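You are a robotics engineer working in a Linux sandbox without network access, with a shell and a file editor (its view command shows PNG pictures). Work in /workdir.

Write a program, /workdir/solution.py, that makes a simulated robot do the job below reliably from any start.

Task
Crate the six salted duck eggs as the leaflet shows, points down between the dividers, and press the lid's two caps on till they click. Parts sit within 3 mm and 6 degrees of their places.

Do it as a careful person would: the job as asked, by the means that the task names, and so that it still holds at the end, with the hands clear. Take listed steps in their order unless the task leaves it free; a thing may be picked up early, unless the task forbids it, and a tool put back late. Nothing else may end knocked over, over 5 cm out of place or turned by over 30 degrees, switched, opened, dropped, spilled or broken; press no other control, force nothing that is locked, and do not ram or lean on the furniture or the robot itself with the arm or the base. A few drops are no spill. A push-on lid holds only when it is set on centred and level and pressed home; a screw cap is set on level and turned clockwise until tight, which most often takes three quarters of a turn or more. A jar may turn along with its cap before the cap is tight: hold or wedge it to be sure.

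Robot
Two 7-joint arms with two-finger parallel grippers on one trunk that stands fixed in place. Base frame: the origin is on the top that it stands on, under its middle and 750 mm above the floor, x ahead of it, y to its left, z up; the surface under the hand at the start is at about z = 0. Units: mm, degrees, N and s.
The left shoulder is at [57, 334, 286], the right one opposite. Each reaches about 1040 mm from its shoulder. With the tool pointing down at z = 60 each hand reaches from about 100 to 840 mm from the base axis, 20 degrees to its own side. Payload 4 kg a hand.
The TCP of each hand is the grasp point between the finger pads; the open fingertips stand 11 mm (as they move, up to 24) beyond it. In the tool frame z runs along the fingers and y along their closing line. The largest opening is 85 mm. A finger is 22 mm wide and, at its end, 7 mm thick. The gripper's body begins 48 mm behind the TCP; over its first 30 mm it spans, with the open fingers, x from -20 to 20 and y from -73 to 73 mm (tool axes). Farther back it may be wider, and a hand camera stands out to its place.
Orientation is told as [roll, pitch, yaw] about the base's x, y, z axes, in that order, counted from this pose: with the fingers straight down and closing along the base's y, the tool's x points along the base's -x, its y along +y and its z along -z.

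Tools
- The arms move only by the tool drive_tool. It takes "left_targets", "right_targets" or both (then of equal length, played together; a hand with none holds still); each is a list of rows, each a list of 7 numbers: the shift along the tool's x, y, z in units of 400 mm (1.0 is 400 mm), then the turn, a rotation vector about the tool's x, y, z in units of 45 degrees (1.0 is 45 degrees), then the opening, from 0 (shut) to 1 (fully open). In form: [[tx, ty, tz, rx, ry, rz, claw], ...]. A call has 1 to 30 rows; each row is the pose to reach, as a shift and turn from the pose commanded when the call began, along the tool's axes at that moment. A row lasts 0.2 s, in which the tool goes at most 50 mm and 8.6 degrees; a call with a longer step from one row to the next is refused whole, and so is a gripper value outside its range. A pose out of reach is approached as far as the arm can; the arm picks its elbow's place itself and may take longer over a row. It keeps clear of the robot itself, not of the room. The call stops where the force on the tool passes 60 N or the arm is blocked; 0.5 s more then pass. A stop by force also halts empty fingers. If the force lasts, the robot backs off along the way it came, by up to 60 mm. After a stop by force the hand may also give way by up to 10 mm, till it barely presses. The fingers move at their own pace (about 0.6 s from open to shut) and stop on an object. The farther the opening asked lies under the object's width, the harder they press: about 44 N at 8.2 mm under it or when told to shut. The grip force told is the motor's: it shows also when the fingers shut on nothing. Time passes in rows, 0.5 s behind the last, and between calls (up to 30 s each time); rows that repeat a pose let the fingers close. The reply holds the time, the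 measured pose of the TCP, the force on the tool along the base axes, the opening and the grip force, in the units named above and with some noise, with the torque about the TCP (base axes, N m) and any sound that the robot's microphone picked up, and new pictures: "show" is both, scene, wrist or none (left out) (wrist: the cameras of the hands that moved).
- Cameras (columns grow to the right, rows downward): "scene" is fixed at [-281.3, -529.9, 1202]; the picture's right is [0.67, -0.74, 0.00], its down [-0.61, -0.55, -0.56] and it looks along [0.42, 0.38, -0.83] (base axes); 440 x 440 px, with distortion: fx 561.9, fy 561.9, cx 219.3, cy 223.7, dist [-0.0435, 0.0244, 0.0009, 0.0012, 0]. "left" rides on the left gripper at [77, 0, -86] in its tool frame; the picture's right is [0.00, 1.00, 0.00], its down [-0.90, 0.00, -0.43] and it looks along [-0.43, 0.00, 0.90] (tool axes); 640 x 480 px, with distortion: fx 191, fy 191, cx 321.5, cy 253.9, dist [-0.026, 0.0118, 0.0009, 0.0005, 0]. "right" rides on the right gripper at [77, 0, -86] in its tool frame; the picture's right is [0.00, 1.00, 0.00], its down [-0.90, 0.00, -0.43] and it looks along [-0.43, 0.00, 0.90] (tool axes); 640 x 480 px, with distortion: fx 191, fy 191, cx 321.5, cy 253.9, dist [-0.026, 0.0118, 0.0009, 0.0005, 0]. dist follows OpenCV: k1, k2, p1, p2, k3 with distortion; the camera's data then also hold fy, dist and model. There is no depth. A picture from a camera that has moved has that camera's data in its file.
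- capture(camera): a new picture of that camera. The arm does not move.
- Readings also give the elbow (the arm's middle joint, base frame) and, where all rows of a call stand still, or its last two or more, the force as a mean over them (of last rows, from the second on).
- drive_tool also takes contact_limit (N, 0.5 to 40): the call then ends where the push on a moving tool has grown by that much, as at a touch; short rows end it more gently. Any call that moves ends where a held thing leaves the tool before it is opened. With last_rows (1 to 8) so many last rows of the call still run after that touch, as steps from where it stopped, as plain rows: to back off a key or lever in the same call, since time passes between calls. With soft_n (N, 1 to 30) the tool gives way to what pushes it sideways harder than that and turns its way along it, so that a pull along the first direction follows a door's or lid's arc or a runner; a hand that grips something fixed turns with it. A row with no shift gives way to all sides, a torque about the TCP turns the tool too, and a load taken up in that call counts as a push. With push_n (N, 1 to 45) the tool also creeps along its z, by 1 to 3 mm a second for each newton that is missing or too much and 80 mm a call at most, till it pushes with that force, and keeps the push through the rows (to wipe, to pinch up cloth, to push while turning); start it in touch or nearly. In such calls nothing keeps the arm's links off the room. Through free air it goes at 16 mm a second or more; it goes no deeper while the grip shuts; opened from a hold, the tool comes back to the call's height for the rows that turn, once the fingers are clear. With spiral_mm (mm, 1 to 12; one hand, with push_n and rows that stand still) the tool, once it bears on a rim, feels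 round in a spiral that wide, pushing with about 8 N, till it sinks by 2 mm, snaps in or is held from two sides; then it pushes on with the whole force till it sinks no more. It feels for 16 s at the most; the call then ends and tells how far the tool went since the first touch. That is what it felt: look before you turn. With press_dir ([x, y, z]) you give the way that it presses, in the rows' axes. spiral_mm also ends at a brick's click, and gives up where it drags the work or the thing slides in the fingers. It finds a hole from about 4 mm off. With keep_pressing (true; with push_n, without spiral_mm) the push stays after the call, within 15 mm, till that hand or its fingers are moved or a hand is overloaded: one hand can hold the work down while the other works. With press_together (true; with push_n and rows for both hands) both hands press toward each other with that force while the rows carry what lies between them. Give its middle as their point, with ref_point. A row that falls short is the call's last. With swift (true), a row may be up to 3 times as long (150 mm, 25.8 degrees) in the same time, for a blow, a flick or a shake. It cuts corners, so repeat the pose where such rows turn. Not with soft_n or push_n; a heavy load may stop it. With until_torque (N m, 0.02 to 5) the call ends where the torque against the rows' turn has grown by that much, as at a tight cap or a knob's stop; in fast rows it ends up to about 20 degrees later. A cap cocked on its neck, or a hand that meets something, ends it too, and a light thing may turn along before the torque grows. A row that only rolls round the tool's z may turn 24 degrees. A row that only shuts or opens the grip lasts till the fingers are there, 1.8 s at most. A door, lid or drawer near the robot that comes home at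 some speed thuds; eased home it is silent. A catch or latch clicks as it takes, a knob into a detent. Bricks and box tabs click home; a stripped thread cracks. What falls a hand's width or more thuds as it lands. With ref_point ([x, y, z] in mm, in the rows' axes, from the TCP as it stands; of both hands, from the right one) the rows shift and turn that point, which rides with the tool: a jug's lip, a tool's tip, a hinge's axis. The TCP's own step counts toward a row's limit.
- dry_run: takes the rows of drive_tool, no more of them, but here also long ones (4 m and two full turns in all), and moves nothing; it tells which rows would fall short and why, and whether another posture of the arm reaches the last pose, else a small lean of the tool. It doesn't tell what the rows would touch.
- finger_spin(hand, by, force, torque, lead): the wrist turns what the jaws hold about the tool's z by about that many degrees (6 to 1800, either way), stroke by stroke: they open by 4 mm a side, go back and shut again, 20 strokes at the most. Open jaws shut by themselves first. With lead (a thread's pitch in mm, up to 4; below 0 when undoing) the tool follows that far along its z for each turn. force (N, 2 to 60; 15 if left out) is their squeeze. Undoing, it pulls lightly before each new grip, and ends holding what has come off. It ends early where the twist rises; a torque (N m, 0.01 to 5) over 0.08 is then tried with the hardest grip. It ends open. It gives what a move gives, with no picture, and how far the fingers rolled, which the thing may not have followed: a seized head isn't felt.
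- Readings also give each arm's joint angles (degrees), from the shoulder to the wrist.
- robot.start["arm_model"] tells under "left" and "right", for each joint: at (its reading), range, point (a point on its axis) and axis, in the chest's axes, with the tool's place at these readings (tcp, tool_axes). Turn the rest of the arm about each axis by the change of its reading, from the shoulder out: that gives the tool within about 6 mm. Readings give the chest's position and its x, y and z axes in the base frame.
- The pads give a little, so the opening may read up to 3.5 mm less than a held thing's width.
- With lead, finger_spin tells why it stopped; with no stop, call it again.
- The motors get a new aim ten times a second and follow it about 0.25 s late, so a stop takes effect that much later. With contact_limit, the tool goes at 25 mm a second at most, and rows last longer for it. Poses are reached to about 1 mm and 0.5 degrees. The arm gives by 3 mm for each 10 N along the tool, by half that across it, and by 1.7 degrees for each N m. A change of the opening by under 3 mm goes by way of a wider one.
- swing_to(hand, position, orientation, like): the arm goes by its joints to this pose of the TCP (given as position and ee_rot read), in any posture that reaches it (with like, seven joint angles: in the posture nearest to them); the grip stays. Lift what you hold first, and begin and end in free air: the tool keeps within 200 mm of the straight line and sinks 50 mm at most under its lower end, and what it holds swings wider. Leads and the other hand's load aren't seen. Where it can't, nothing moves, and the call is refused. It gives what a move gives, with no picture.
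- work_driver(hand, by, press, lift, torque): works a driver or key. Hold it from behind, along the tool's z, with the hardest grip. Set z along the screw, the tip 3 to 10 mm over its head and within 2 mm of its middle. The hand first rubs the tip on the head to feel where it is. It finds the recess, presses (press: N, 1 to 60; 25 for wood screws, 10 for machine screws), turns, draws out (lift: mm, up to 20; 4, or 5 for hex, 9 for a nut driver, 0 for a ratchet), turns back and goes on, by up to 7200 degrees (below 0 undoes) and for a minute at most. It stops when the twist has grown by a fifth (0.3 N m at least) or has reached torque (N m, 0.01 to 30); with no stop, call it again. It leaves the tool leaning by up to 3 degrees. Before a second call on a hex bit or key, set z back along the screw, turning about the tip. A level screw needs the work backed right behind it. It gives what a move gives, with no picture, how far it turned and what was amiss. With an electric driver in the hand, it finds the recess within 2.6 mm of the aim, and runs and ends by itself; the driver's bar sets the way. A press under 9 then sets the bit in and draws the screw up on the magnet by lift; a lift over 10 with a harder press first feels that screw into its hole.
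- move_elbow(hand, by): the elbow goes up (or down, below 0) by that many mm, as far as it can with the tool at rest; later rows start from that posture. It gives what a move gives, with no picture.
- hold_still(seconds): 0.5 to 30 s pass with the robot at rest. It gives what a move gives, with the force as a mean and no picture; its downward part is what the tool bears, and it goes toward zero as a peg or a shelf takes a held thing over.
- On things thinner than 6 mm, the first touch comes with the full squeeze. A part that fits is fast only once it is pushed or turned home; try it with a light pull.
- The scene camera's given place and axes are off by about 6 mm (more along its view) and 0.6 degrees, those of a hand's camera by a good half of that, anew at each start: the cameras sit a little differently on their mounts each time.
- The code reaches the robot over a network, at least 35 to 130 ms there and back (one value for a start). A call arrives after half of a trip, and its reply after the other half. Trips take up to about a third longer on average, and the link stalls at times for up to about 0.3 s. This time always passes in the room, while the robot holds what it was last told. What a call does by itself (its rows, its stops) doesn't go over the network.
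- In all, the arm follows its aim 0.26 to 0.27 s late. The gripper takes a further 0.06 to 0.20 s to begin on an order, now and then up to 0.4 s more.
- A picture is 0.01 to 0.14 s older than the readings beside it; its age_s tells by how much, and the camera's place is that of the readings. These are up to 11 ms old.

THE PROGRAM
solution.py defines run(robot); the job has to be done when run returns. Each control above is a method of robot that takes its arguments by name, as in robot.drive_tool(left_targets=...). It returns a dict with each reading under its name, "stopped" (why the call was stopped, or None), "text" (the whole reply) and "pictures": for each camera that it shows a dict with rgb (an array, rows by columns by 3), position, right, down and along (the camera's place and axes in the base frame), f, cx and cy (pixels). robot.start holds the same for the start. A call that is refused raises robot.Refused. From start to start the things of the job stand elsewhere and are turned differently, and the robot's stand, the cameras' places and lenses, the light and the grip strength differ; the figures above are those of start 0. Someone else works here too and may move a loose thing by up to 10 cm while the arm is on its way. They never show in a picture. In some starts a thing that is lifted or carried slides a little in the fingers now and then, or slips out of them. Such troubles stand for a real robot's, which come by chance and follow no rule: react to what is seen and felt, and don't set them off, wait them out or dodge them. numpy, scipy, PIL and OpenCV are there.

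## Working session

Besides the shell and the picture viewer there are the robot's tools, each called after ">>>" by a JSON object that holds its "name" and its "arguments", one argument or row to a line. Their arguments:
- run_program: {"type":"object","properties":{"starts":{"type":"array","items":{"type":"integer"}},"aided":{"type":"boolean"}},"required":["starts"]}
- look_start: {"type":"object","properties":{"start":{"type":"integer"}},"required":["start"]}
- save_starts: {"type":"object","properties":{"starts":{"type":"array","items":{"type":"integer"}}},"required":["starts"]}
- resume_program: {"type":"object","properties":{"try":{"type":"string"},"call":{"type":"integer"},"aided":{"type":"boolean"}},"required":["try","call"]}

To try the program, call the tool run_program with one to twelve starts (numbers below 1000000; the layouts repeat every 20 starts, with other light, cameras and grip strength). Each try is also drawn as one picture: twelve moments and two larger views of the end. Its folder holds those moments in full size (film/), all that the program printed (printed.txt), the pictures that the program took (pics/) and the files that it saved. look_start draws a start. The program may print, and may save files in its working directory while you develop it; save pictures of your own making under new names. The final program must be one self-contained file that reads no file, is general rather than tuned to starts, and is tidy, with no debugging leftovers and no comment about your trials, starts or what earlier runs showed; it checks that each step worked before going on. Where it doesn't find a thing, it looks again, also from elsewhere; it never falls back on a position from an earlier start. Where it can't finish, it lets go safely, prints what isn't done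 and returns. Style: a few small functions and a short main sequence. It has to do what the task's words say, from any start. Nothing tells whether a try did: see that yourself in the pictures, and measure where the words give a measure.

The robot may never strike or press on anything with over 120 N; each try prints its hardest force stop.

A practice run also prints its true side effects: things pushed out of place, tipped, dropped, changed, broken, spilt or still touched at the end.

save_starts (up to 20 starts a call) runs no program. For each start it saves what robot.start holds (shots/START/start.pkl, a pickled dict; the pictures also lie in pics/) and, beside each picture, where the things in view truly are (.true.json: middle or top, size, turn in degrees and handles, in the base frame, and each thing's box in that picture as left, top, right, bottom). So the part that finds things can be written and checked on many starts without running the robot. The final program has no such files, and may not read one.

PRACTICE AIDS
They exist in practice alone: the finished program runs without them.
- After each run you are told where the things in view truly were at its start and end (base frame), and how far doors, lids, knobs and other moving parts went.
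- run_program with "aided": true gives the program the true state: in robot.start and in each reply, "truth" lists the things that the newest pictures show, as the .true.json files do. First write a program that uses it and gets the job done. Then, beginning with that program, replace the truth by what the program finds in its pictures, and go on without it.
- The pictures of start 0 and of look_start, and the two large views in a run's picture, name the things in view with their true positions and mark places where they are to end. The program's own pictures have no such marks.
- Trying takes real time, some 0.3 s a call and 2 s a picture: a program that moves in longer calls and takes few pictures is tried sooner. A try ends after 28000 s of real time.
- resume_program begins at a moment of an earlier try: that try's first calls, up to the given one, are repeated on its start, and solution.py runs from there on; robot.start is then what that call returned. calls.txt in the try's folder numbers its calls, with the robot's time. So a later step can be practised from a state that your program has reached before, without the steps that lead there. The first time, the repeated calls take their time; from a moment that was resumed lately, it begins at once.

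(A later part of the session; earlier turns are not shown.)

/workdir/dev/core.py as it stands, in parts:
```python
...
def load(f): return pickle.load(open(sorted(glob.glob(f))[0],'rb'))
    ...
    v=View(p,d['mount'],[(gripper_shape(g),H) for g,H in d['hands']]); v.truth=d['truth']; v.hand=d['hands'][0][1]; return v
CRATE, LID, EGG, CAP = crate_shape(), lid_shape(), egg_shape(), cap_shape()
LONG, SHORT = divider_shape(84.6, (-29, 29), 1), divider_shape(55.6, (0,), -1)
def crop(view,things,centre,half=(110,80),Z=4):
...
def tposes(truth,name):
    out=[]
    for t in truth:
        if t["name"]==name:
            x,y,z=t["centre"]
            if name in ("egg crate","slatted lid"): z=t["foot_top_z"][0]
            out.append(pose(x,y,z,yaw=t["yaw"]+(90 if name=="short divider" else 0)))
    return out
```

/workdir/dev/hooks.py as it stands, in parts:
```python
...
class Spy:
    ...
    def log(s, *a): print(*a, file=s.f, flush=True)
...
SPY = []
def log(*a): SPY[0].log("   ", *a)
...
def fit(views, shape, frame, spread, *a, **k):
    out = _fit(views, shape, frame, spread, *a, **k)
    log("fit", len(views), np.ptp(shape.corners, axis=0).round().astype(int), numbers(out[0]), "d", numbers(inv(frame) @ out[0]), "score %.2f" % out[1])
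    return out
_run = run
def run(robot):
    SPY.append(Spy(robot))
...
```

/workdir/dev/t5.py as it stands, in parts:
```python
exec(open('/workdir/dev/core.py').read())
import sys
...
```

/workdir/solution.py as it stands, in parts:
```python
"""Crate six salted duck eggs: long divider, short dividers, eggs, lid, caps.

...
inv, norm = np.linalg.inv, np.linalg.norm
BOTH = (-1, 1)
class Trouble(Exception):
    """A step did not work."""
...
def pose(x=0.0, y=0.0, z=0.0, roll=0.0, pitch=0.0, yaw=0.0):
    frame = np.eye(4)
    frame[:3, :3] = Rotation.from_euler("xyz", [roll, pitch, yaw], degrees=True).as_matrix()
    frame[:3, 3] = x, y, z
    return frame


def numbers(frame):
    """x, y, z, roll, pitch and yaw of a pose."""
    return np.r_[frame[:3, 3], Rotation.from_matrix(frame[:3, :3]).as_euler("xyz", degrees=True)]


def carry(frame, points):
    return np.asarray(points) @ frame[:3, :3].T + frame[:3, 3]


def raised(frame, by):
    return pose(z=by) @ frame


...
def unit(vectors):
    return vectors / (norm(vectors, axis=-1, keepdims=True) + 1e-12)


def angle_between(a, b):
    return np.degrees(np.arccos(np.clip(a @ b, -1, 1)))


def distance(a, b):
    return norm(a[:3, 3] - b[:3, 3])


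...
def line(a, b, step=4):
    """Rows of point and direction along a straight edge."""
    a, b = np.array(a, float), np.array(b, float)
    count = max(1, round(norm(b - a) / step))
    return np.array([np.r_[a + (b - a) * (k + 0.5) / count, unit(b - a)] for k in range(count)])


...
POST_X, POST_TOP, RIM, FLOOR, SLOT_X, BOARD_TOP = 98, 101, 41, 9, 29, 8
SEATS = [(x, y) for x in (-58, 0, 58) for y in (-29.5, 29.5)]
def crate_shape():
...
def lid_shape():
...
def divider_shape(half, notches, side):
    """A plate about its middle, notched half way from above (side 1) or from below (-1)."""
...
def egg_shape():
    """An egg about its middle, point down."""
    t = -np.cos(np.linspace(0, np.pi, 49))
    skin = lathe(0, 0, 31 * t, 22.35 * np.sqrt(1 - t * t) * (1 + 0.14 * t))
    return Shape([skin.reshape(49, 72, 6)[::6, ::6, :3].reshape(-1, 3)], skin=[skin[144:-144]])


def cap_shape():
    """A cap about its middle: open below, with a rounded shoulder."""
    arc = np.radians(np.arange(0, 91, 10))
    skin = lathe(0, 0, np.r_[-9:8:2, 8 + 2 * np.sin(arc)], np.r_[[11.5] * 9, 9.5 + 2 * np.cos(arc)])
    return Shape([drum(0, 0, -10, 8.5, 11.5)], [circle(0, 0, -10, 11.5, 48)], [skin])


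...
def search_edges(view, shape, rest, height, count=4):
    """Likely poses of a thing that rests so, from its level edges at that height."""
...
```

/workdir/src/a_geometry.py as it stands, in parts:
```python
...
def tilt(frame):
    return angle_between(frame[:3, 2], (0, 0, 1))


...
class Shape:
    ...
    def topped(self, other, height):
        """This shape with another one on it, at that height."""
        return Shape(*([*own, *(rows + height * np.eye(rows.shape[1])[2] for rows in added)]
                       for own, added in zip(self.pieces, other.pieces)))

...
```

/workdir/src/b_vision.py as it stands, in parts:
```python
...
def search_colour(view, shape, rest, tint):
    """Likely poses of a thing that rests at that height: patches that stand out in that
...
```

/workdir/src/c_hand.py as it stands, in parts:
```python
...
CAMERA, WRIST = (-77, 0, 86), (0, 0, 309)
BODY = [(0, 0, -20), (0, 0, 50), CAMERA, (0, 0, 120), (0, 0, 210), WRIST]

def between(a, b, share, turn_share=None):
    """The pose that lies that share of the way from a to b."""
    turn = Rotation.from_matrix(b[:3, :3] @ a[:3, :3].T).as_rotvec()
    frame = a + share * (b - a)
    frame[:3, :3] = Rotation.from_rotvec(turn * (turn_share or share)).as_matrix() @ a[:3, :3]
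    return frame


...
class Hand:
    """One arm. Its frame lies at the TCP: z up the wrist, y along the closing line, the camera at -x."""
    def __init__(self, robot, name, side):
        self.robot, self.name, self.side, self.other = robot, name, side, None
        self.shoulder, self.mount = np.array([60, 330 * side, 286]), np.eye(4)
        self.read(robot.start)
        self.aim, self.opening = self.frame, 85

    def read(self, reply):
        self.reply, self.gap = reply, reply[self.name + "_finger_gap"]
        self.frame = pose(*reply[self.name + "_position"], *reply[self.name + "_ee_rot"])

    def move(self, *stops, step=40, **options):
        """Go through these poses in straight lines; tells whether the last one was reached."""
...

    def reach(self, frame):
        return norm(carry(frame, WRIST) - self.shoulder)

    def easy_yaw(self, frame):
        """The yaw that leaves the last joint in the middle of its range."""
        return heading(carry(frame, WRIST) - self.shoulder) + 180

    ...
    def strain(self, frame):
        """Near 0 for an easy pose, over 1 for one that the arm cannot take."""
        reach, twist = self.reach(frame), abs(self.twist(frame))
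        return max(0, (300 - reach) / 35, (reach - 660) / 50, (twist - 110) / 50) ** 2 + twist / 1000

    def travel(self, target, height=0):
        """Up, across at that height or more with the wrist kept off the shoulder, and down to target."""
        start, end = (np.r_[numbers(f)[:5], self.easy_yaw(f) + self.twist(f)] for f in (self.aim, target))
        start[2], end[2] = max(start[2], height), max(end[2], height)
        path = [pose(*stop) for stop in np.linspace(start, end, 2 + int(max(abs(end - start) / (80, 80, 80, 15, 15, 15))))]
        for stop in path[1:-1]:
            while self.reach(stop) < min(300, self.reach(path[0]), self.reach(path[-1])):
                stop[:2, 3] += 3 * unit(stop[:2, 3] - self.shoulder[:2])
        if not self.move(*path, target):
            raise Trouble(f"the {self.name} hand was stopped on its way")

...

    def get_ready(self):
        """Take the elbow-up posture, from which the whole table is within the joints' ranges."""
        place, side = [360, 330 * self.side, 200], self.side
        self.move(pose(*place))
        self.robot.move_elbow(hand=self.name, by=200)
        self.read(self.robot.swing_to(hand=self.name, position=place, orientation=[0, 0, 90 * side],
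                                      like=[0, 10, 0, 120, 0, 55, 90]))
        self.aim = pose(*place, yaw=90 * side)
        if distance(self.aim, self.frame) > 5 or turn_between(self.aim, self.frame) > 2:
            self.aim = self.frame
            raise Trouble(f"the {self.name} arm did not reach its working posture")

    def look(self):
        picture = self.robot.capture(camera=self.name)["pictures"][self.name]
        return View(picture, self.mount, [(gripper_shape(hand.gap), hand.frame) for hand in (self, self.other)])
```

```bash
cd /workdir && python3 - <<'E'
s=open('src/c_hand.py').read()
s=s.replace("        self.aim, self.opening = self.frame, 85\n","        self.aim, self.opening = self.frame, 85\n        self.load = self.source = None\n")
s=s.replace('''    def reach(self, frame):''','''    def holds(self):
        return self.gap > 1.5 and self.reply[self.name + "_finger_force"] > 2

    def reach(self, frame):''')
a=s.index('    def travel(self'); b=s.index('    def get_ready(')
s=s[:a]+'''    def eased(self, frame, least=295):
        """The pose, shifted outward if the wrist would be too near the shoulder."""
        while self.reach(frame) < least:
            frame = pose(*3 * unit(frame[:2, 3] - self.shoulder[:2])) @ frame
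        return frame

    def travel(self, target, height=160):
        """Up, across at that height or more, and warily down to target."""
        start, end = (np.r_[numbers(f)[:5], self.easy_yaw(f) + self.twist(f)] for f in (self.aim, target))
        start[2], end[2] = max(start[2], height), max(end[2], height)
        count = 2 + int(max(abs(end - start) / (80, 80, 80, 15, 15, 15)))
        least = min(295, self.reach(pose(*start)), self.reach(pose(*end)))
        across = self.move(*(self.eased(pose(*stop), least) for stop in np.linspace(start, end, count)))
        if not across or (target[2, 3] < height and not self.move(target, step=5, contact_limit=6)):
            raise Trouble(f"the {self.name} hand was stopped on its way")

    def make_way(self, y):
        """Wait on this hand's own side, clear of work at that y."""
        spot = pose(280, self.side * max(330, self.side * y + 300), 230, yaw=180)
        if distance(spot, self.frame) > 20:
            self.travel(spot)

    def lookout(self, work, slant):
        """Poses, close by and aside, from which to watch the other hand at that angle to its closing line."""
        def cost(near):
            body = carry(near, BODY)
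            room = min(norm(body[:, None] - carry(work, BODY), axis=2).min() - 160, FAR_X - body[:3, 0].max(), 0)
            sight = 90 - abs(angle_between(unit(carry(near, CAMERA)[:2] - work[:2, 3]), work[:2, 1]) - 90)
            return max(self.strain(near), self.strain(aside @ near)) + (room / 30) ** 2 + ((sight - slant) / 40) ** 2

        aside = pose(0, 80 * self.side, 25)
        near = min((pose(*work[:3, 3], yaw=bearing * self.side) @ pose(150, 0, 35, roll=18 * s, yaw=68 * s)
                    for bearing in range(20, 120, 10) for s in BOTH), key=cost)
        return self.eased(near, 280), self.eased(aside @ near, 280)

'''+s[b:]
s=s.replace("BODY = [","FAR_X = 500\nBODY = [")
open('src/c_hand.py','w').write(s)
E
cat > src/d_job.py <<'E'


# ---------------------------------------------------------------- the parts

def grips(centre, rise, length):
    """Hand poses in a part's frame, upright and leaning about centre; a leaning fingertip needs to rise."""
    return [pose(z=rise * np.sin(np.radians(lean))) @ pose(*centre, pitch=lean) @ pose(z=length)
            for lean in range(0, 45, 5)]


def end_first(half):
    """A divider's way into its slots: one end, then the other."""
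    slope = pose(z=-19, pitch=np.degrees(3.7 / half)) @ pose(z=19)
    return [pose(x, 0, z) @ slope for x, z in ((-1.5, 44), (-1.5, 30), (2, 30), (2, 23))] + [pose(0.5, 0, 19)]


@dataclass
class Kind:
    name: str
    shape: Shape
    rest: float                  # height of its frame where it is laid out
    least: float                 # least share of its outline that has to be seen
    top: float = None            # it is sought by the edges at this height ...
    tint: tuple = None           # ... or by this colour
    width: float = 0             # between the fingers
    grips: list = None
    turns: tuple = (0, 180)      # yaws at which it may be picked up
    seatings: tuple = (0, 180)   # yaws at which it may be put in
    way: list = None             # poses on the way down to its seat
    slant: float = 0             # the watching camera's angle to the closing line
    swing: float = 4             # how far it may have turned in the fingers
    touch: float = 8             # the force that tells that it is down


CRATE = Kind("crate", crate_shape(), 0, 0.55, top=40.6)
LONG = Kind("long divider", divider_shape(84.6, (-SLOT_X, SLOT_X), 1), 29, 0.38, tint=(0, 0, -0.7),
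            width=4, grips=grips((0, 0, 0), 11, 24), way=end_first(85))
SHORT = replace(LONG, name="short divider", shape=divider_shape(55.6, (0,), -1),
                grips=grips((18, 0, 0), 11, 24), way=end_first(56))
EGG = Kind("egg", egg_shape(), 40, 0.45, tint=(-2, 2, 0), width=45, grips=grips((0, 0, 6.5), 10, 21.7),
           turns=range(0, 360, 15), way=[pose(z=42)], slant=65, swing=0, touch=2.5)
LID = Kind("lid", lid_shape(), 8, 0.55, top=45, width=14, grips=grips((0, 0, 47), 11, 24), way=[pose(z=68)])
CAP = Kind("cap", cap_shape(), 18, 0.5, tint=(1.3, -2.6, 1.3), width=23, grips=grips((0, 0, 2), 0, 16),
           turns=EGG.turns, seatings=EGG.turns, way=[pose(z=22)], slant=65)
SHUT_CRATE = replace(CRATE, shape=CRATE.shape.topped(LID.shape, RIM), top=RIM + LID.top)

STEPS = [(LONG, pose(z=30)), *((SHORT, pose(SLOT_X * s, 0, 30, yaw=90)) for s in BOTH),
         *((EGG, pose(x, y, 44, yaw=-45 if x * y > 0 else 45)) for x, y in SEATS),
         (LID, pose(z=RIM)), *((CAP, pose(POST_X * s, 0, POST_TOP - 3)) for s in BOTH)]


def sight(view, kind):
    """The poses of all things of this kind in a picture, the clearest first."""
    guesses = (search_colour(view, kind.shape, kind.rest, kind.tint) if kind.tint
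               else search_edges(view, kind.shape, kind.rest, kind.top))
    fits = [fit([view], kind.shape, guess, (3, 3, 4 * (kind is CRATE), 0, 0, 2)) for guess in guesses]
    return [frame for frame, score, _ in sorted(fits, key=lambda f: -f[1]) if score > kind.least]


def locate(views, kind, guess, spread, blockers=(), pivot=None):
    frame, score, _ = fit(views, kind.shape, guess, spread, blockers, pivot)
    if score < kind.least:
        raise Trouble(f"the {kind.name} is not where it was expected")
    return frame


def easiest(hand, place, yaws, grip):
    """Of a part's equivalent poses the one that is easiest to hold by this grip, after its cost."""
    def cost(frame):
        crossing = max(0, -hand.side * frame[1, 2])
        return hand.strain(frame) + (2 * crossing) ** 2

    return min(((cost(place @ pose(yaw=yaw) @ grip), place @ pose(yaw=yaw)) for yaw in yaws), key=lambda o: o[0])


def within(frame, other, half_x, half_y):
    return (abs(numbers(inv(frame) @ other)[:2]) < (half_x, half_y)).all()


# ---------------------------------------------------------------- the job

class Packer:
    """The two hands, and what they know of the crate."""

    def __init__(self, robot):
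        self.errors = (Trouble, robot.Refused)
        self.hands = self.left, self.right = Hand(robot, "left", 1), Hand(robot, "right", -1)
        self.left.other, self.right.other = self.right, self.left
        self.crate, self.crate_kind, self.packed = None, CRATE, []

    def persist(self, action, *arguments):
        for left in reversed(range(6)):
            try:
                return action(*arguments)
            except self.errors as trouble:
                if not left:
                    raise
                print(f"Trying again: {trouble}")

    def find(self, hand, kind):
        """Look for the crate, or for parts outside it, from one vantage after another."""
        for x, y in ((235, 0), (330, 0), (250, -110), (290, 110), (390, -40)):
            y = hand.side * (y + (290 if kind.grips else 40))
            hand.other.make_way(y)
            hand.travel(pose(x, y, 240, yaw=180))
            view = hand.look()
            covers = [self.crate, *(sight(view, LID) if kind in (LONG, SHORT) else ())] if kind.grips else []
            found = [part for part in sight(view, kind) if not any(within(c, part, 120, 75) for c in covers)]
            if found:
                return found
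        raise Trouble(f"no {kind.name} is to be seen")

    def calibrate(self, hand):
        """See the crate from three sides: that tells both its place and how the camera sits on the hand."""
        crate, views = self.find(hand, CRATE)[0], []
        hand.other.make_way(crate[1, 3])
        for twist in (-90, 0, 90):
            hand.travel(hand.eased(pose(*crate[:2, 3], 150, yaw=hand.easy_yaw(crate) + twist) @ pose(30)), 150)
            views.append(hand.look())
        seen = [sight(view, CRATE) for view in views]
        if not all(seen):
            raise Trouble("the crate is not where it was expected")
        system = np.vstack([np.c_[-view.camera[:3, :3], np.eye(3, 2)] for view in views])
        *shift, x, y = np.linalg.lstsq(system, np.concatenate([poses[0][:3, 3] for poses in seen]), rcond=None)[0]
        for view in views:
            view.camera = view.camera @ pose(*shift)
        self.crate, score, rest = fit(views, CRATE.shape, pose(x, y, yaw=numbers(seen[1][0])[5]), (1, 1, 0, 0, 0, 1),
                                      camera_spread=(1.5, 1.5, 1.5, 0.4, 0.4, 0.4))
        if score < 0.75:
            raise Trouble("the three views of the crate do not agree")
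        hand.mount = hand.mount @ pose(*shift) @ rest

    def contents(self):
        return [(kind.shape, self.crate @ seat) for kind, seat in self.packed]

    def inspect(self, blockers=()):
        """Take a picture with each hand and update the crate's pose from them."""
        views = [hand.look() for hand in self.hands]
        self.crate = locate(views, self.crate_kind, self.crate, (2, 2, 0, 0, 0, 1), [*self.contents(), *blockers])
        return views

    def pick(self, hand, kind, seat):
        part, *others = self.find(hand, kind)
        others = [other for other in others if distance(part, other) > 15]
        turns = [t for t in kind.turns if not any(within(part @ pose(yaw=t), o, 30, 50) for o in others)] or kind.turns
        grip = min(kind.grips, key=lambda g: easiest(hand, part, turns, g)[0] + tilt(g) / 20
                   + easiest(hand, self.crate @ seat, kind.seatings, g)[0])
        part = easiest(hand, part, turns, grip)[1]
        hand.opening = kind.width + 20
        hand.travel(raised(part @ grip, 50))
        part = locate([hand.look()], kind, part, (3, 3, 0, 0, 0, 1.5))
        if not hand.move(raised(part @ grip, 30), part @ grip, step=5, contact_limit=4):
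            raise Trouble(f"the fingers met something by the {kind.name}")
        part = locate([hand.look()], kind, part, (1, 1, 0, 0, 0, 1))
        hand.grip(kind.width - 9)
        x, _, z, _, pitch, _ = numbers(inv(hand.frame) @ part)
        hand.load, hand.source = pose(x, 0, z, pitch=pitch), part
        if not hand.holds() or abs(hand.gap - kind.width) > 4.5:
            hand.grip(hand.gap + 20)
            raise Trouble(f"the fingers did not close on the {kind.name}")
        hand.move(raised(hand.aim, 40), step=10)
        if not hand.holds():
            raise Trouble(f"the {kind.name} slipped out")

    def lower(self, hand, kind, way, goal):
        """Take the load along its way, then feel for the bottom; tells how far over the goal it stopped."""
        *stops, above, below = (goal @ stop @ inv(hand.load) for stop in (*way, pose(z=4), pose(z=-3)))
        if hand.move(stops[0]) and hand.move(*stops, above, step=3, contact_limit=8) and hand.move(above):
            hand.move(below, step=1, contact_limit=kind.touch)
        return (hand.frame @ hand.load - goal)[2, 3]

    def insert(self, hand, kind, seat):
        """Bring a part down into its seat; it is still held at the end."""
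        if hand.holds():
            hand.travel(raised(hand.source @ inv(hand.load), 150), 190)
            self.crate = self.find(hand.other, self.crate_kind)[0]
            self.crate[2, 3] = 0
        else:
            self.pick(hand, kind, seat)
        seat = inv(self.crate) @ easiest(hand, self.crate @ seat, kind.seatings, inv(hand.load))[1]
        hover = raised(self.crate @ seat @ kind.way[0] @ inv(hand.load), 5)
        near, aside = hand.other.lookout(hover, kind.slant)
        hand.other.opening = 10
        hand.other.travel(aside)
        hand.travel(hover, 190)
        hand.other.move(near)
        views = self.inspect([(kind.shape, hand.frame @ hand.load)])
        hand.load = inv(hand.frame) @ locate(views, kind, hand.frame @ hand.load, (3, 0, 3, 0, kind.swing, 0),
                                             pivot=hand.frame @ pose(z=-15))
        if self.lower(hand, kind, kind.way, self.crate @ seat) > (8 if kind is EGG else 3.5) or not hand.holds():
            hand.move(raised(hand.aim, hover[2, 3] - hand.aim[2, 3]), step=10)
            raise Trouble(f"the {kind.name} did not go down into its seat")

    def press(self, hand):
        for force in (25, 33, 42):
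            hand.move(*[hand.aim] * 6, push_n=force)
            if "snap" in hand.reply["text"] or "click" in hand.reply["text"]:
                return
        raise Trouble("the cap did not click")

    def release(self, hand, kind, seat):
        """Let go, rise, and tell how the part sits, in the frame of its seat."""
        hand.grip(kind.width + 5)
        hand.move(raised(hand.aim, 55), step=20)
        views = self.inspect([(kind.shape, self.crate @ seat)])
        goal, spread = self.crate @ seat, (0, 0, 1, 8, 8, 0) if kind is EGG else (1, 1, 2, 1, 2, 1)
        return inv(goal) @ locate(views, kind, goal, spread, [(CRATE.shape, self.crate), *self.contents()], raised(goal, -7.5))

    def straighten(self, hand, seat, offset):
        """Turn a leaning egg upright in its cell, from a grip that leans half as far."""
        goal = self.crate @ seat
        egg = goal @ offset
        goal = easiest(hand, goal, EGG.seatings, inv(hand.load))[1]
        lean = between(np.eye(4), inv(goal) @ egg @ inv(self.crate @ seat) @ goal, 1, min(0.5, 6 / tilt(offset)))
        grip = raised(goal @ lean @ min(EGG.grips, key=lambda g: hand.strain(goal @ g) + tilt(g) / 20), 0.55 * tilt(lean))
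        hand.move(raised(grip, 30))
        hand.move(raised(grip, 25), grip, step=3, contact_limit=4)
        hand.grip(EGG.width - 9)
        hand.load = inv(hand.frame) @ goal @ between(np.eye(4), lean, 1, 2)
        hand.move(raised(hand.aim, 6))
        self.lower(hand, EGG, [pose(z=7)], goal)

    def pack(self, kind, seat):
        hand = self.left if kind is EGG else self.right
        self.persist(self.insert, hand, kind, seat)
        if kind is CAP:
            self.press(hand)
        offset = self.release(hand, kind, seat)
        for _ in range(5):
            if kind is EGG and tilt(offset) > 3.5:
                self.straighten(hand, seat, offset)
                offset = self.release(hand, kind, seat)
        if norm(offset[:3, 3]) > 3 or tilt(offset) > 6:
            raise Trouble(f"the {kind.name} does not sit right")
        self.packed.append((kind, seat))
        if kind is LID:
            self.crate_kind = SHUT_CRATE

    def withdraw(self, hand):
        """Put back what is still held, and take the hand clear."""
        if hand.holds():
            hand.travel(raised(hand.source @ inv(hand.load), 30), 190)
            hand.move(raised(hand.aim, -33), step=2, contact_limit=3)
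            hand.grip(hand.gap + 10)
        hand.make_way(0)


def run(robot):
    packer = Packer(robot)
    try:
        for hand in packer.hands:
            packer.persist(hand.get_ready)
        for hand in packer.hands:
            packer.persist(packer.calibrate, hand)
        for kind, seat in STEPS:
            packer.pack(kind, seat)
        print("The crate is packed and both caps have clicked.")
    except packer.errors as trouble:
        print(f"Stopped: {trouble}. Not done:", ", ".join(kind.name for kind, _ in STEPS[len(packer.packed):]))
    for hand in packer.hands:
        try:
            packer.withdraw(hand)
        except packer.errors as trouble:
            print(f"Not clear: {trouble}")
E
sed -i 's/^@dataclass$/@dataclass(eq=False)/' src/d_job.py
python3 - <<'E'
s=open('/workdir/dev/hooks.py').read()
s=s.replace("_run = run\n",'''_print = print
def print(*a, **k):
    _print(*a, **k)
    if "file" not in k: log("PRINT", *a)
_pack = Packer.pack
def pack(self, kind, seat):
    log("=====", kind.name); _pack(self, kind, seat)
Packer.pack = pack
_lower = Packer.lower
def lower(self, hand, *a):
    log("held", numbers(hand.load)); r = _lower(self, hand, *a); log("lowered %.1f" % r); return r
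Packer.lower = lower
_release = Packer.release
def release(self, hand, kind, seat):
    o = _release(self, hand, kind, seat); extra = ()
    if SPY[0].truth:
        t = min(SPY[0].truth, key=lambda t: norm((self.crate @ seat)[:3, 3] - t['centre']) + 999 * (not t['name'].endswith(kind.name))); extra = ('true', carry(inv(self.crate @ seat), t['centre']), t['tilt'])
    log('RESULT', kind.name, numbers(o), 'tilt %.1f' % tilt(o), *extra); return o
Packer.release = release
_run = run
''')
open('/workdir/dev/hooks.py','w').write(s)
s=open('/workdir/dev/core.py').read()
s=s.replace("CRATE, LID, EGG, CAP = crate_shape()","K=dict(crate=CRATE,lid=LID,egg=EGG,cap=CAP,long=LONG,short=SHORT,shut=SHUT_CRATE)\nCRATE_S, LID_S, EGG_S, CAP_S = crate_shape()").replace("LONG, SHORT = div","LONG_S, SHORT_S = div")
open('/workdir/dev/core.py','w').write(s)
E
cat > dev/B <<'E'
#!/bin/bash
cd /workdir; cat src/*.py $* dev/hooks.py > solution.py; python3 -c "import solution"
E
chmod +x dev/B; dev/B
```

```text
(no output)
```

>>> {"name": "run_program", "arguments": {
  "starts": [9,10],
  "aided": true
}}

```text
start 9: the program ran to its end; ended at 326 s after 147 calls; force stops 0; side effects: none; picture: runs/014_start9/film.png
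truly, at the start (base frame, mm): egg crate middle [281.0, -11.0, 51.0], turned -67.0 degrees; salted duck egg middle [267.0, 359.0, 40.0], turned -90.0 degrees; salted duck egg middle [266.0, 259.0, 40.0], turned -90.0 degrees; salted duck egg middle [352.0, 359.0, 40.0], turned -90.0 degrees; salted duck egg middle [351.0, 259.0, 40.0], turned -90.0 degrees; salted duck egg middle [437.0, 358.0, 40.0], turned -90.0 degrees; salted duck egg middle [436.0, 258.0, 40.0], turned -90.0 degrees; long divider middle [277.0, -262.0, 29.0], turned -91.0 degrees; short divider middle [223.0, -235.0, 29.0], turned -1.0 degrees; short divider middle [220.0, -366.0, 29.0], turned -1.0 degrees; slatted lid middle [421.0, -305.0, 43.0], turned -91.0 degrees; post cap middle [269.0, -387.0, 18.0], turned -91.0 degrees; post cap middle [308.0, -427.0, 18.0], turned -88.0 degrees; egg crate leaflet middle [633.0, 31.0, 133.0], turned -89.0 degrees; crate parts board middle [351.0, -303.0, 15.0], turned -91.0 degrees; egg board middle [367.0, 309.0, 15.0], turned -90.0 degrees
truly, at the end (base frame, mm): egg crate middle [279.0, -12.0, 51.0], turned -66.0 degrees; salted duck egg middle [377.0, -10.0, 22.0], turned 74.0 degrees; salted duck egg middle [267.0, 261.0, 41.0], turned -91.0 degrees; salted duck egg middle [352.0, 359.0, 40.0], turned -90.0 degrees; salted duck egg middle [351.0, 259.0, 40.0], turned -90.0 degrees; salted duck egg middle [437.0, 358.0, 40.0], turned -90.0 degrees; salted duck egg middle [436.0, 258.0, 40.0], turned -90.0 degrees; long divider middle [279.0, -12.0, 30.0], turned 114.0 degrees; short divider middle [291.0, -38.0, 30.0], turned 113.0 degrees; short divider middle [268.0, 15.0, 30.0], turned -67.0 degrees; slatted lid middle [422.0, -306.0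, 43.0], turned -91.0 degrees; post cap middle [270.0, -387.0, 18.0], turned -92.0 degrees; post cap middle [309.0, -427.0, 18.0], turned -89.0 degrees; crate parts board middle [353.0, -304.0, 15.0], turned -92.0 degrees; egg board middle [367.0, 309.0, 15.0], turned -90.0 degrees; folded yellow t-shirt middle [242.0, -730.0, 31.0], turned -89.0 degrees
Trying again: the left hand was stopped on its way
Trying again: the left hand was stopped on its way
Trying again: the egg did not go down into its seat
Trying again: the left hand was stopped on its way
Trying again: the egg did not go down into its seat
Stopped: the left hand was stopped on its way. Not done: egg, egg, egg, egg, egg, egg, lid, cap, cap

start 10: the program ran to its end; ended at 477 s after 226 calls; force stops 0; side effects: none; picture: runs/014_start10/film.png
truly, at the start (base frame, mm): egg crate middle [269.0, 26.0, 51.0], turned 9.0 degrees; salted duck egg middle [225.0, 358.0, 40.0], turned -92.0 degrees; salted duck egg middle [221.0, 258.0, 40.0], turned -92.0 degrees; salted duck egg middle [310.0, 355.0, 40.0], turned -92.0 degrees; salted duck egg middle [306.0, 255.0, 40.0], turned -92.0 degrees; salted duck egg middle [395.0, 352.0, 40.0], turned -92.0 degrees; salted duck egg middle [391.0, 252.0, 40.0], turned -92.0 degrees; long divider middle [230.0, -265.0, 29.0], turned -98.0 degrees; short divider middle [178.0, -232.0, 29.0], turned -8.0 degrees; short divider middle [161.0, -362.0, 29.0], turned -8.0 degrees; slatted lid middle [368.0, -324.0, 43.0], turned -98.0 degrees; post cap middle [208.0, -388.0, 18.0], turned -98.0 degrees; post cap middle [249.0, -419.0, 18.0], turned -98.0 degrees; egg crate leaflet middle [596.0, 3.0, 133.0], turned -91.0 degrees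; egg board middle [323.0, 304.0, 15.0], turned -92.0 degrees; crate parts board middle [299.0, -314.0, 15.0], turned -98.0 degrees
truly, at the end (base frame, mm): egg crate middle [268.0, 25.0, 51.0], turned 9.0 degrees; salted duck egg middle [225.0, 358.0, 40.0], turned -92.0 degrees; salted duck egg middle [330.0, 4.0, 44.0], turned -69.0 degrees; salted duck egg middle [321.0, 63.0, 44.0], turned -6.0 degrees; salted duck egg middle [306.0, 255.0, 40.0], turned -92.0 degrees; salted duck egg middle [395.0, 351.0, 40.0], turned -92.0 degrees; salted duck egg middle [391.0, 252.0, 40.0], turned -92.0 degrees; long divider middle [268.0, 25.0, 30.0], turned 8.0 degrees; short divider middle [239.0, 20.0, 30.0], turned -171.0 degrees; short divider middle [297.0, 29.0, 30.0], turned 9.0 degrees; slatted lid middle [367.0, -324.0, 43.0], turned -98.0 degrees; post cap middle [207.0, -388.0, 18.0], turned -98.0 degrees; post cap middle [249.0, -418.0, 18.0], turned -98.0 degrees; crate parts board middle [298.0, -314.0, 15.0], turned -98.0 degrees; egg board middle [323.0, 304.0, 15.0], turned -92.0 degrees
Trying again: the crate is not where it was expected
Trying again: the crate is not where it was expected
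Trying again: the crate is not where it was expected
Trying again: the left hand was stopped on its way
Trying again: the left hand was stopped on its way
Trying again: the left hand was stopped on its way
Trying again: the left hand was stopped on its way
Trying again: the left hand was stopped on its way
Stopped: the left hand was stopped on its way. Not done: egg, egg, egg, egg, lid, cap, cap
```

```bash
cd /workdir && sed -i 's/| cut -c1/| sed -E "s,\\{.contact_limit.: ([0-9.]+)\\},cl\\1,; s,stopped in row,row," | cut -c1/' dev/L; awk '/===== egg/{f=1} f' runs/014_start9/log.txt | grep -v -E "capture|fit 1" | sed -E 's/ j \[[^]]*\]//' | cut -c1-175 | head -44; echo; grep -B1 "PRINT" runs/014_start10/log.txt | cut -c1-260 | head -12
```

```text
    ===== egg
99 drive r 208.0  [277.3, -329.8, 228.8] [-0.2, 0.0, 179.8] F [0.3, 0.4, -0.7] g 10.1 0.1
100 drive l 213.6  [234.7, 288.9, 238.9] [0.0, 0.1, -179.7] F [-0.7, -0.5, -0.3] g 10.0 0.1
102 drive l 219.0  [269.8, 361.1, 158.8] [-0.2, 10.0, 44.9] F [-0.2, -0.9, 0.3] g 64.9 0.1
103 drive l 221.2 {'contact_limit': 6} [269.0, 361.4, 119.1] [-0.1, 10.0, 45.1] F [0.1, -0.2, -0.3] g 64.9 0.1
105 drive l 224.1 {'contact_limit': 4} [270.3, 362.7, 69.2] [-0.2, 10.0, 45.1] F [0.2, -0.6, 0.6] g 64.9 0.0
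107 drive l 226.1  [270.3, 362.8, 69.3] [-0.1, 9.9, 45.1] F [0.4, -0.1, 0.3] g 43.1 37.9
      INHAND salted duck egg [  0.1  -0.3 -29.7] 0
108 drive l 227.7  [270.1, 361.6, 109.8] [-0.1, 9.9, 45.1] F [0.3, 0.6, -0.7] g 43.1 38.3
      TRUE salted duck egg (267.0, 358.0, 81.0) 0 0 
      INHAND salted duck egg [  0.3  -0.3 -29.2] 0
109 drive r 231.7  [372.8, -95.1, 179.8] [-18.0, -0.1, -87.9] F [0.0, -0.2, -0.6] g 10.1 0.1
      TRUE salted duck egg (267.0, 358.0, 80.0) 1 0 
110 drive l 235.4  [228.2, 37.2, 187.9] [0.0, 9.8, 68.5] F [-0.1, -0.8, 0.5] g 43.1 37.7
      TRUE salted duck egg (226.0, 33.0, 159.0) 0 0 
      INHAND salted duck egg [  0.3   0.5 -29.3] 0
111 drive l 238.4 {'contact_limit': 6} [231.6, 32.6, 135.6] [0.0, 9.9, 69.0] F [-0.9, 0.9, 0.0] g 43.1 37.8 left hand out of reach, approached as far as the arm can: row 12 (r
      TRUE salted duck egg (230.0, 28.0, 107.0) 0 0 
      INHAND salted duck egg [  0.1  -0.2 -29. ] 0
    PRINT Trying again: the left hand was stopped on its way
112 drive l 241.4  [268.5, 363.2, 213.7] [-0.4, 10.1, 44.9] F [-0.6, -0.2, -0.7] g 41.5 31.2
      TRUE salted duck egg (265.0, 360.0, 181.0) 3 0 
      INHAND salted duck egg [  1.1   0.4 -33. ] 3
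    PRINT Trying again: the left hand was stopped on its way
113 drive l 242.4  [271.4, 361.8, 221.5] [-0.3, 9.9, 45.0] F [0.3, 0.2, -1.1] g 41.5 30.5
      TRUE salted duck egg (268.0, 358.0, 189.0) 3 0 
      INHAND salted duck egg [  0.6  -0.1 -32.9] 3
114 drive l 247.2  [281.2, 330.4, 232.4] [-0.1, 0.1, -179.8] F [0.0, 0.6, -0.3] g 41.5 30.3
      TRUE salted duck egg (280.0, 330.0, 199.0) 10 0 
      INHAND salted duck egg [  1.3   0.5 -33.4] 10
115 drive r 251.0  [236.1, -40.4, 240.3] [0.1, -0.1, -179.9] F [0.6, 0.0, -0.6] g 10.1 0.0
117 drive r 255.1  [371.5, -98.5, 179.3] [-18.1, 0.1, -87.8] F [1.1, 0.2, 0.3] g 10.1 0.0
118 drive l 259.1  [231.8, 33.6, 191.5] [-0.2, 10.0, 68.6] F [0.1, 1.0, -1.4] g 41.5 30.5
      TRUE salted duck egg (230.0, 29.0, 158.0) 3 0 
      INHAND salted duck egg [  1.    0.1 -33.8] 3
119 drive l 263.6 {'contact_limit': 6} [233.5, 36.6, 123.1] [-0.1, 10.1, 68.2] F [0.0, -0.1, -1.3] g 41.5 30.4
      TRUE salted duck egg (232.0, 32.0, 90.0) 3 0 
      INHAND salted duck egg [  1.1  -0.3 -33.4] 3
120 drive r 265.0  [374.7, -39.0, 161.3] [-18.0, -0.1, -88.2] F [0.5, 0.6, 0.4] g 10.1 0.0 right hand out of reach, approached as far as the arm can: row 3 (row 3: joint 1 at 
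    fit 2 [220 130 101] [279.1 -11.8   0.    0.    0.  -66.3] d [-0.1  0.   0.   0.   0.   0.3] score 0.83
    fit 2 [45 45 62] [231.7  31.9  89.5  -0.1   0.2  68.2] d [ 0.2 -0.  -4.3 -0.   0.   0. ] score 0.63
    held [  0.9  -0.  -33.9  -0.   -9.9   0. ]
123 drive l 266.1  [233.6, 36.5, 122.7] [-0.1, 10.1, 68.2] F [-0.5, 0.1, -1.3] g 41.5 30.7 left hand out of reach, approached as far as the arm can: row 1 (row 1: joint 1 at i
      INHAND salted duck egg [  1.   -0.1 -33. ] 3

    fit 1 [220 130 101] [ 371.6 -100.    -3.3    0.     0.    -7.6] d [ 2.  -4.8 -3.3  0.   0.  -2.6] score 0.17
    PRINT Trying again: the crate is not where it was expected
--
    fit 1 [220 130 101] [371.4 -99.1  -2.    0.    0.   -7.5] d [ 1.8 -4.  -2.   0.   0.  -2.5] score 0.17
    PRINT Trying again: the crate is not where it was expected
--
    fit 1 [220 130 101] [370.9 -98.8  -1.7   0.    0.   -7.6] d [ 1.3 -3.7 -1.7  0.   0.  -2.6] score 0.17
    PRINT Trying again: the crate is not where it was expected
--
      INHAND salted duck egg [  0.4   0.2 -28.1] 0
    PRINT Trying again: the left hand was stopped on its way
--
```

```bash
cd /workdir && grep -E "^(10[0-9]|11[0-9]|120) drive" runs/014_start9/log.txt | sed -E 's/F \[[^]]*\] g [0-9. ]+//; s/hand out of reach, approached as far as the arm can//' | cut -c1-260; grep -E "^[0-9]+ (drive|swing) l" runs/014_start9/log.txt | head -24 | sed -E 's/F \[[^]]*\] g [0-9. ]+//' | cut -c1-130; echo; grep -E "out of reach|stopped in" runs/014_start10/log.txt | sed -E 's/F \[[^]]*\] g [0-9. ]+//; s/hand out of reach, approached as far as the arm can//' | cut -c1-260 | head -6; sed -n '/^7 /,/PRINT/p' runs/014_start10/log.txt | grep -v TRUE | cut -c1-130
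```

```text
100 drive l 213.6  [234.7, 288.9, 238.9] [0.0, 0.1, -179.7] j [118, 28, 139, 132, -19, 70, 30]
102 drive l 219.0  [269.8, 361.1, 158.8] [-0.2, 10.0, 44.9] j [130, -7, 147, 133, 0, 48, 153]
103 drive l 221.2 {'contact_limit': 6} [269.0, 361.4, 119.1] [-0.1, 10.0, 45.1] j [131, -15, 147, 137, 4, 38, 147]
105 drive l 224.1 {'contact_limit': 4} [270.3, 362.7, 69.2] [-0.2, 10.0, 45.1] j [135, -25, 150, 140, 16, 26, 135]
107 drive l 226.1  [270.3, 362.8, 69.3] [-0.1, 9.9, 45.1] j [135, -25, 150, 140, 16, 26, 135]
108 drive l 227.7  [270.1, 361.6, 109.8] [-0.1, 9.9, 45.1] j [127, -18, 141, 138, 10, 36, 140]
109 drive r 231.7  [372.8, -95.1, 179.8] [-18.0, -0.1, -87.9] j [169, -47, 111, 95, 29, 78, 27]
110 drive l 235.4  [228.2, 37.2, 187.9] [0.0, 9.8, 68.5] j [175, -18, 113, 123, 13, 43, 42]
111 drive l 238.4 {'contact_limit': 6} [231.6, 32.6, 135.6] [0.0, 9.9, 69.0] j [175, -49, 91, 127, 57, 56, -4] left : row 12 (row 12: joint 1 at its end (1 is at the shoulder); short by 4.0 mm and 0.0 degrees)
112 drive l 241.4  [268.5, 363.2, 213.7] [-0.4, 10.1, 44.9] j [115, -73, 48, 127, 41, 103, 56]
113 drive l 242.4  [271.4, 361.8, 221.5] [-0.3, 9.9, 45.0] j [114, -71, 49, 126, 40, 102, 58]
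114 drive l 247.2  [281.2, 330.4, 232.4] [-0.1, 0.1, -179.8] j [83, -24, 61, 129, 23, 65, -35]
115 drive r 251.0  [236.1, -40.4, 240.3] [0.1, -0.1, -179.9] j [175, -25, 96, 111, 27, 67, -89]
117 drive r 255.1  [371.5, -98.5, 179.3] [-18.1, 0.1, -87.8] j [166, -68, 84, 95, 49, 95, 6]
118 drive l 259.1  [231.8, 33.6, 191.5] [-0.2, 10.0, 68.6] j [169, -32, 93, 122, 34, 51, 18]
119 drive l 263.6 {'contact_limit': 6} [233.5, 36.6, 123.1] [-0.1, 10.1, 68.2] j [175, -51, 92, 128, 60, 55, -5]
120 drive r 265.0  [374.7, -39.0, 161.3] [-18.0, -0.1, -88.2] j [175, -64, 95, 89, 46, 88, 9] right : row 3 (row 3: joint 1 at its end (1 is at the shoulder); short by 24.0 mm and 0.0 degrees)
1 drive l 2.0  [358.5, 327.6, 200.1] [-0.2, -0.1, 0.0] j [-22, 8, -24, 120, 4, 51, 175]
3 swing l 7.9  [360.0, 329.9, 200.0] [0.2, -0.1, 90.1] j [-4, 7, -4, 120, 0, 52, 89]
8 drive l 23.9  [235.7, 39.5, 241.0] [-0.2, -0.1, -180.0] j [46, 9, -13, 109, 2, 61, -61]
10 drive l 29.2  [307.8, 10.3, 148.6] [0.2, 0.0, 33.4] j [24, 30, -39, 107, 24, 51, 71]
12 drive l 32.9  [266.7, 18.2, 148.4] [0.1, -0.1, 123.4] j [43, 22, -17, 113, 8, 46, -8]
14 drive l 36.5  [258.9, -24.8, 151.4] [0.0, -0.1, -146.5] j [64, 24, 4, 107, -2, 48, -91]
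16 drive l 40.9  [280.0, 332.0, 230.9] [0.3, 0.0, -179.8] j [28, -8, 26, 128, 3, 58, -4]
36 drive l 81.9  [379.2, 176.0, 164.5] [18.0, 0.0, 118.0] j [29, 26, 20, 106, -21, 65, 63]
40 drive l 94.9  [381.2, 96.2, 136.8] [17.9, -0.1, 118.1] j [37, 31, 18, 102, -25, 62, 56]
51 drive l 108.7  [279.7, 330.8, 229.6] [0.3, 0.1, -179.8] j [34, -8, 30, 129, 5, 58, -6]
61 drive l 132.7  [300.8, 213.6, 162.0] [-18.3, 0.0, 12.2] j [110, -17, 94, 140, 3, 29, 150]
64 drive l 144.5  [292.3, 126.5, 137.7] [-18.0, -0.1, 12.3] j [149, -19, 113, 139, 17, 19, 119]
75 drive l 161.8  [277.3, 330.7, 228.5] [0.2, 0.1, -179.8] j [88, 30, 124, 130, -26, 70, 49]
85 drive l 183.9  [293.9, 179.9, 163.7] [-18.0, -0.2, 12.5] j [138, -4, 126, 139, -24, 32, 175]
88 drive l 193.9  [295.3, 97.3, 136.2] [-18.0, -0.1, 12.2] j [170, -15, 135, 137, -4, 18, 138]
100 drive l 213.6  [234.7, 288.9, 238.9] [0.0, 0.1, -179.7] j [118, 28, 139, 132, -19, 70, 30]
102 drive l 219.0  [269.8, 361.1, 158.8] [-0.2, 10.0, 44.9] j [130, -7, 147, 133, 0, 48, 153]
103 drive l 221.2 {'contact_limit': 6} [269.0, 361.4, 119.1] [-0.1, 10.0, 45.1] j [131, -15, 147, 137, 4, 38, 147]
105 drive l 224.1 {'contact_limit': 4} [270.3, 362.7, 69.2] [-0.2, 10.0, 45.1] j [135, -25, 150, 140, 16, 26, 135]
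107 drive l 226.1  [270.3, 362.8, 69.3] [-0.1, 9.9, 45.1] j [135, -25, 150, 140, 16, 26, 135]
108 drive l 227.7  [270.1, 361.6, 109.8] [-0.1, 9.9, 45.1] j [127, -18, 141, 138, 10, 36, 140]
110 drive l 235.4  [228.2, 37.2, 187.9] [0.0, 9.8, 68.5] j [175, -18, 113, 123, 13, 43, 42]
111 drive l 238.4 {'contact_limit': 6} [231.6, 32.6, 135.6] [0.0, 9.9, 69.0] j [175, -49, 91, 127, 57, 56, -4] left hand out of re
112 drive l 241.4  [268.5, 363.2, 213.7] [-0.4, 10.1, 44.9] j [115, -73, 48, 127, 41, 103, 56]

2 move_ l 2.8 {'by': 200} [358.3, 329.9, 201.1] [0.0, 0.0, 0.0] j [-42, 11, -49, 119, 11, 53, 167] left : row 1
5 move_ r 10.5 {'by': 200} [359.4, -330.5, 201.1] [0.0, 0.0, 0.1] j [-50, 14, -59, 119, 15, 53, 162] right : row 1
67 drive r 142.2 {'contact_limit': 8} [258.7, 24.9, 56.4] [0.0, 25.0, -171.2] j [-75, -41, -137, 125, -21, 11, -42] stopped in row 7 (right hand): TOUCH
95 drive r 189.6 {'contact_limit': 8} [301.9, -2.2, 56.2] [-0.1, 40.2, -81.3] j [-2, 48, -38, 133, 61, -12, 13] stopped in row 6 (right hand): TOUCH
120 drive r 238.7 {'contact_limit': 8} [244.2, -6.6, 56.2] [0.0, 20.8, -81.3] j [-113, -33, -147, 134, -83, 35, 137] stopped in row 7 (right hand): TOUCH
144 drive l 282.4 {'contact_limit': 2.5} [320.2, 64.1, 73.5] [0.0, 5.3, 143.7] j [175, -65, 93, 125, 77, 72, -83] stopped in row 5 (left hand): TOUCH
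7 drive r 18.6  [280.7, -329.0, 230.5] [0.0, 0.3, -179.9] F [0.0, 0.6, 0.1] g 85.2 0.1 j [-5, -6, -4, 127, 0, 58, 1]
8 drive l 22.1  [234.2, 38.9, 239.9] [-0.2, -0.1, 179.9] F [0.7, 0.3, -0.2] g 85.2 0.1 j [43, 9, -17, 109, 3, 61, -62]
9 capture left
    fit 1 [220 130 101] [ 275.4   24.3   11.3    0.     0.  -171.3] d [-0.3  0.7 11.3  0.   0.   1.2] score 0.92
    fit 1 [220 130 101] [ 298.9   28.    11.1    0.     0.  -171.2] d [-6.3  0.6 11.1  0.   0.  -1.2] score 0.39
    fit 1 [220 130 101] [ 252.    20.6   11.1    0.     0.  -171.2] d [ 3.3  1.4 11.1  0.   0.  -1.2] score 0.36
    fit 1 [220 130 101] [ 233.4   18.     8.7    0.     0.  -169.5] d [-0.9 -0.4  8.7  0.   0.   0.5] score 0.28
10 drive l 27.6  [300.0, 43.4, 149.9] [0.1, 0.0, 35.3] F [-0.5, 0.5, -0.1] g 85.2 0.1 j [19, 27, -42, 112, 23, 49, 70]
11 capture left
12 drive l 30.9  [257.8, 49.1, 150.1] [0.2, 0.1, 125.2] F [-0.3, -0.3, 0.5] g 85.2 0.0 j [38, 18, -19, 118, 8, 44, -9]
13 capture left
14 drive l 34.2  [251.7, 6.7, 149.9] [0.1, 0.0, -144.9] F [0.2, -0.4, 0.1] g 85.2 0.1 j [60, 20, 1, 113, 0, 45, -93]
15 capture left
    fit 1 [220 130 101] [ 270.8   22.9    0.1    0.     0.  -171.1] d [-0.4  2.2  0.1  0.   0.  -1.1] score 0.42
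    fit 1 [220 130 101] [ 255.5   32.1   -7.8    0.     0.  -171.2] d [-1.1 -4.5 -7.8  0.   0.   1.3] score 0.35
    fit 1 [220 130 101] [ 234.6   17.3    0.1    0.     0.  -171.2] d [-1.7  3.   0.1  0.   0.   1.3] score 0.33
    fit 1 [220 130 101] [ 294.9   26.6    0.3    0.     0.  -171.2] d [-2.3  1.2  0.3  0.   0.   1.3] score 0.28
    fit 1 [220 130 101] [ 270.4   18.5   -0.1    0.     0.  -170.9] d [ 4.8  0.7 -0.1  0.   0.  -0.9] score 0.42
    fit 1 [220 130 101] [ 265.9   17.4    1.8    0.     0.  -171.4] d [-0.4  2.7  1.8  0.   0.  -1.4] score 0.41
    fit 1 [220 130 101] [ 239.    13.3   -0.2    0.     0.  -171.1] d [ 1.2  1.5 -0.2  0.   0.  -1.1] score 0.35
    fit 1 [220 130 101] [421.9  53.2   2.8   0.    0.  -90.8] d [ 1.8  4.4  2.8  0.   0.  -0.8] score 0.20
    fit 1 [220 130 101] [ 267.9   22.2   -0.1    0.     0.  -171.2] d [-0.3  0.4 -0.1  0.   0.   1.3] score 0.39
    fit 1 [220 130 101] [ 275.3   28.2   11.7    0.     0.  -171.3] d [ 2.4  1.5 11.7  0.   0.   1.2] score 0.91
    fit 1 [220 130 101] [ 248.9   19.3   -0.2    0.     0.  -171.4] d [-4.2 -1.1 -0.2  0.   0.  -1.4] score 0.37
    fit 1 [220 130 101] [ 371.6 -100.    -3.3    0.     0.    -7.6] d [ 2.  -4.8 -3.3  0.   0.  -2.6] score 0.17
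    PRINT Trying again: the crate is not where it was expected
```

```bash
cd /workdir && sed -n '/^123 /,$p' runs/014_start9/log.txt | grep -E "INHAND|left the tool|heard" | sed -E 's/ j \[[^]]*\]//' | cut -c1-200 | uniq | tail -12; python3 - <<'E'
import re,glob,numpy as np
for f in sorted(glob.glob('/workdir/runs/01[124]_*/log.txt')):
    o=f.split('/')[3]
    for h in 'lr':
        J=np.array([eval(re.search(r' j (\[[^]]*\])',l).group(1)) for l in open(f) if re.match(r'\d+ drive '+h,l)][1:])
        o+=' | '+' '.join('j%d %d..%d'%(k+1,J[:,k].min(),J[:,k].max()) for k in (0,1,2,4,5))
    print(o)
import pickle
m=pickle.load(open('/workdir/shots/0/start.pkl','rb'))['arm_model']['left']
print(m if not isinstance(m,dict) else {k:(v if k!='joints' else [j['range'] for j in v]) for k,v in m.items()})
E
```

```text
      INHAND salted duck egg [  1.2  -0.6 -32.9] 3
      INHAND salted duck egg [  1.2  -0.3 -35.2] 1
      INHAND salted duck egg [  0.7  -0.4 -34.6] 9
      INHAND salted duck egg [  1.5   0.  -35.4] 1
      INHAND salted duck egg [  1.5  -0.1 -34.7] 1
      INHAND salted duck egg [  1.4   0.5 -34.7] 1
      INHAND salted duck egg [  0.9  -0.4 -35.1] 9
      INHAND salted duck egg [  1.8   0.3 -35.2] 1
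      INHAND salted duck egg [  1.   -0.4 -35.2] 1
      INHAND salted duck egg [  1.3   0.2 -34.9] 1
      INHAND salted duck egg [  1.7  -0.3 -35.6] 1
145 drive l 318.1  [249.0, 179.0, 205.1] [-0.9, 10.5, 58.3] F [-0.2, -0.1, 0.1] g 35.9 0.0 heard: thud stopped in row 8 (left hand): the held thing left the tool; the commanded pose is now the measure
011_start1 | j1 -25..74 j2 0..39 j3 -39..35 j5 -42..17 j6 14..79 | j1 -100..124 j2 0..56 j3 -74..55 j5 -30..39 j6 0..79
011_start2 | j1 4..71 j2 -17..47 j3 -20..57 j5 -30..12 j6 21..79 | j1 -90..116 j2 10..60 j3 -72..58 j5 -29..30 j6 15..93
011_start3 | j1 -84..60 j2 -10..39 j3 -75..24 j5 -27..38 j6 19..60 | j1 -23..97 j2 2..62 j3 -48..67 j5 -34..35 j6 15..87
012_start10 | j1 4..103 j2 -23..50 j3 -23..93 j5 -58..12 j6 1..93 | j1 -111..99 j2 2..50 j3 -51..93 j5 -55..40 j6 -2..80
012_start11 | j1 -69..75 j2 5..63 j3 -79..32 j5 -33..52 j6 22..82 | j1 -83..106 j2 8..59 j3 -113..33 j5 -11..62 j6 15..88
012_start4 | j1 -19..72 j2 6..46 j3 -21..24 j5 -34..13 j6 32..77 | j1 -104..85 j2 10..88 j3 -136..43 j5 -122..25 j6 -117..50
012_start5 | j1 -49..109 j2 1..59 j3 -71..86 j5 -50..43 j6 13..83 | j1 -19..95 j2 2..48 j3 -63..44 j5 -29..26 j6 17..77
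012_start6 | j1 -45..116 j2 5..43 j3 -46..63 j5 -31..38 j6 5..86 | j1 -111..101 j2 -6..84 j3 -99..48 j5 -32..60 j6 -17..79
012_start7 | j1 -34..74 j2 0..41 j3 -47..23 j5 -38..27 j6 19..78 | j1 -91..128 j2 -3..48 j3 -62..76 j5 -58..24 j6 -3..81
012_start8 | j1 -32..70 j2 5..43 j3 -36..25 j5 -26..27 j6 15..82 | j1 -79..107 j2 10..72 j3 -92..45 j5 -16..104 j6 12..95
012_start9 | j1 -56..75 j2 3..46 j3 -68..20 j5 -27..37 j6 18..75 | j1 -98..125 j2 1..47 j3 -61..59 j5 -41..24 j6 -10..81
014_start10 | j1 19..175 j2 -98..27 j3 -42..133 j5 -19..77 j6 32..101 | j1 -119..45 j2 -58..106 j3 -153..-4 j5 -84..68 j6 -12..100
014_start9 | j1 24..175 j2 -73..31 j3 -39..150 j5 -26..61 j6 18..105 | j1 -117..175 j2 -68..42 j3 -148..111 j5 -59..49 j6 -8..96
{'at': [-33.35, 36.24, -72.16, 92.0, 35.16, 77.85, 136.65], 'range': [[-175.0, 175.0], [-126.0, 126.0], [-175.0, 175.0], [2.0, 145.0], [-175.0, 175.0], [-117.0, 117.0], [-175.0, 175.0]], 'point': [[60.0, 330.0, -128.3], [57.0, 334.5, 0.0], [157.4, 408.2, 169.7], [258.3, 472.2, 343.0], [403.7, 328.2, 302.9], [479.0, 257.1, 280.8], [479.1, 256.9, 113.3]], 'axis': [[0.0, 0.0, -1.0], [-0.5497, 0.8354, 0.0], [0.4939, 0.325, 0.8065], [0.4729, 0.678, -0.5628], [0.712, -0.6703, -0.2092], [0.6855, 0.7281, 0.0004], [0.0012, -0.0006, -1.0]], 'slides': [False, False, False, False, False, False, False], 'tcp': [479.3, 256.8, -28.7], 'tool_axes': [[-1.0, -0.0013, -0.0012], [-0.0013, 1.0, -0.0006], [0.0012, -0.0006, -1.0]]}
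```

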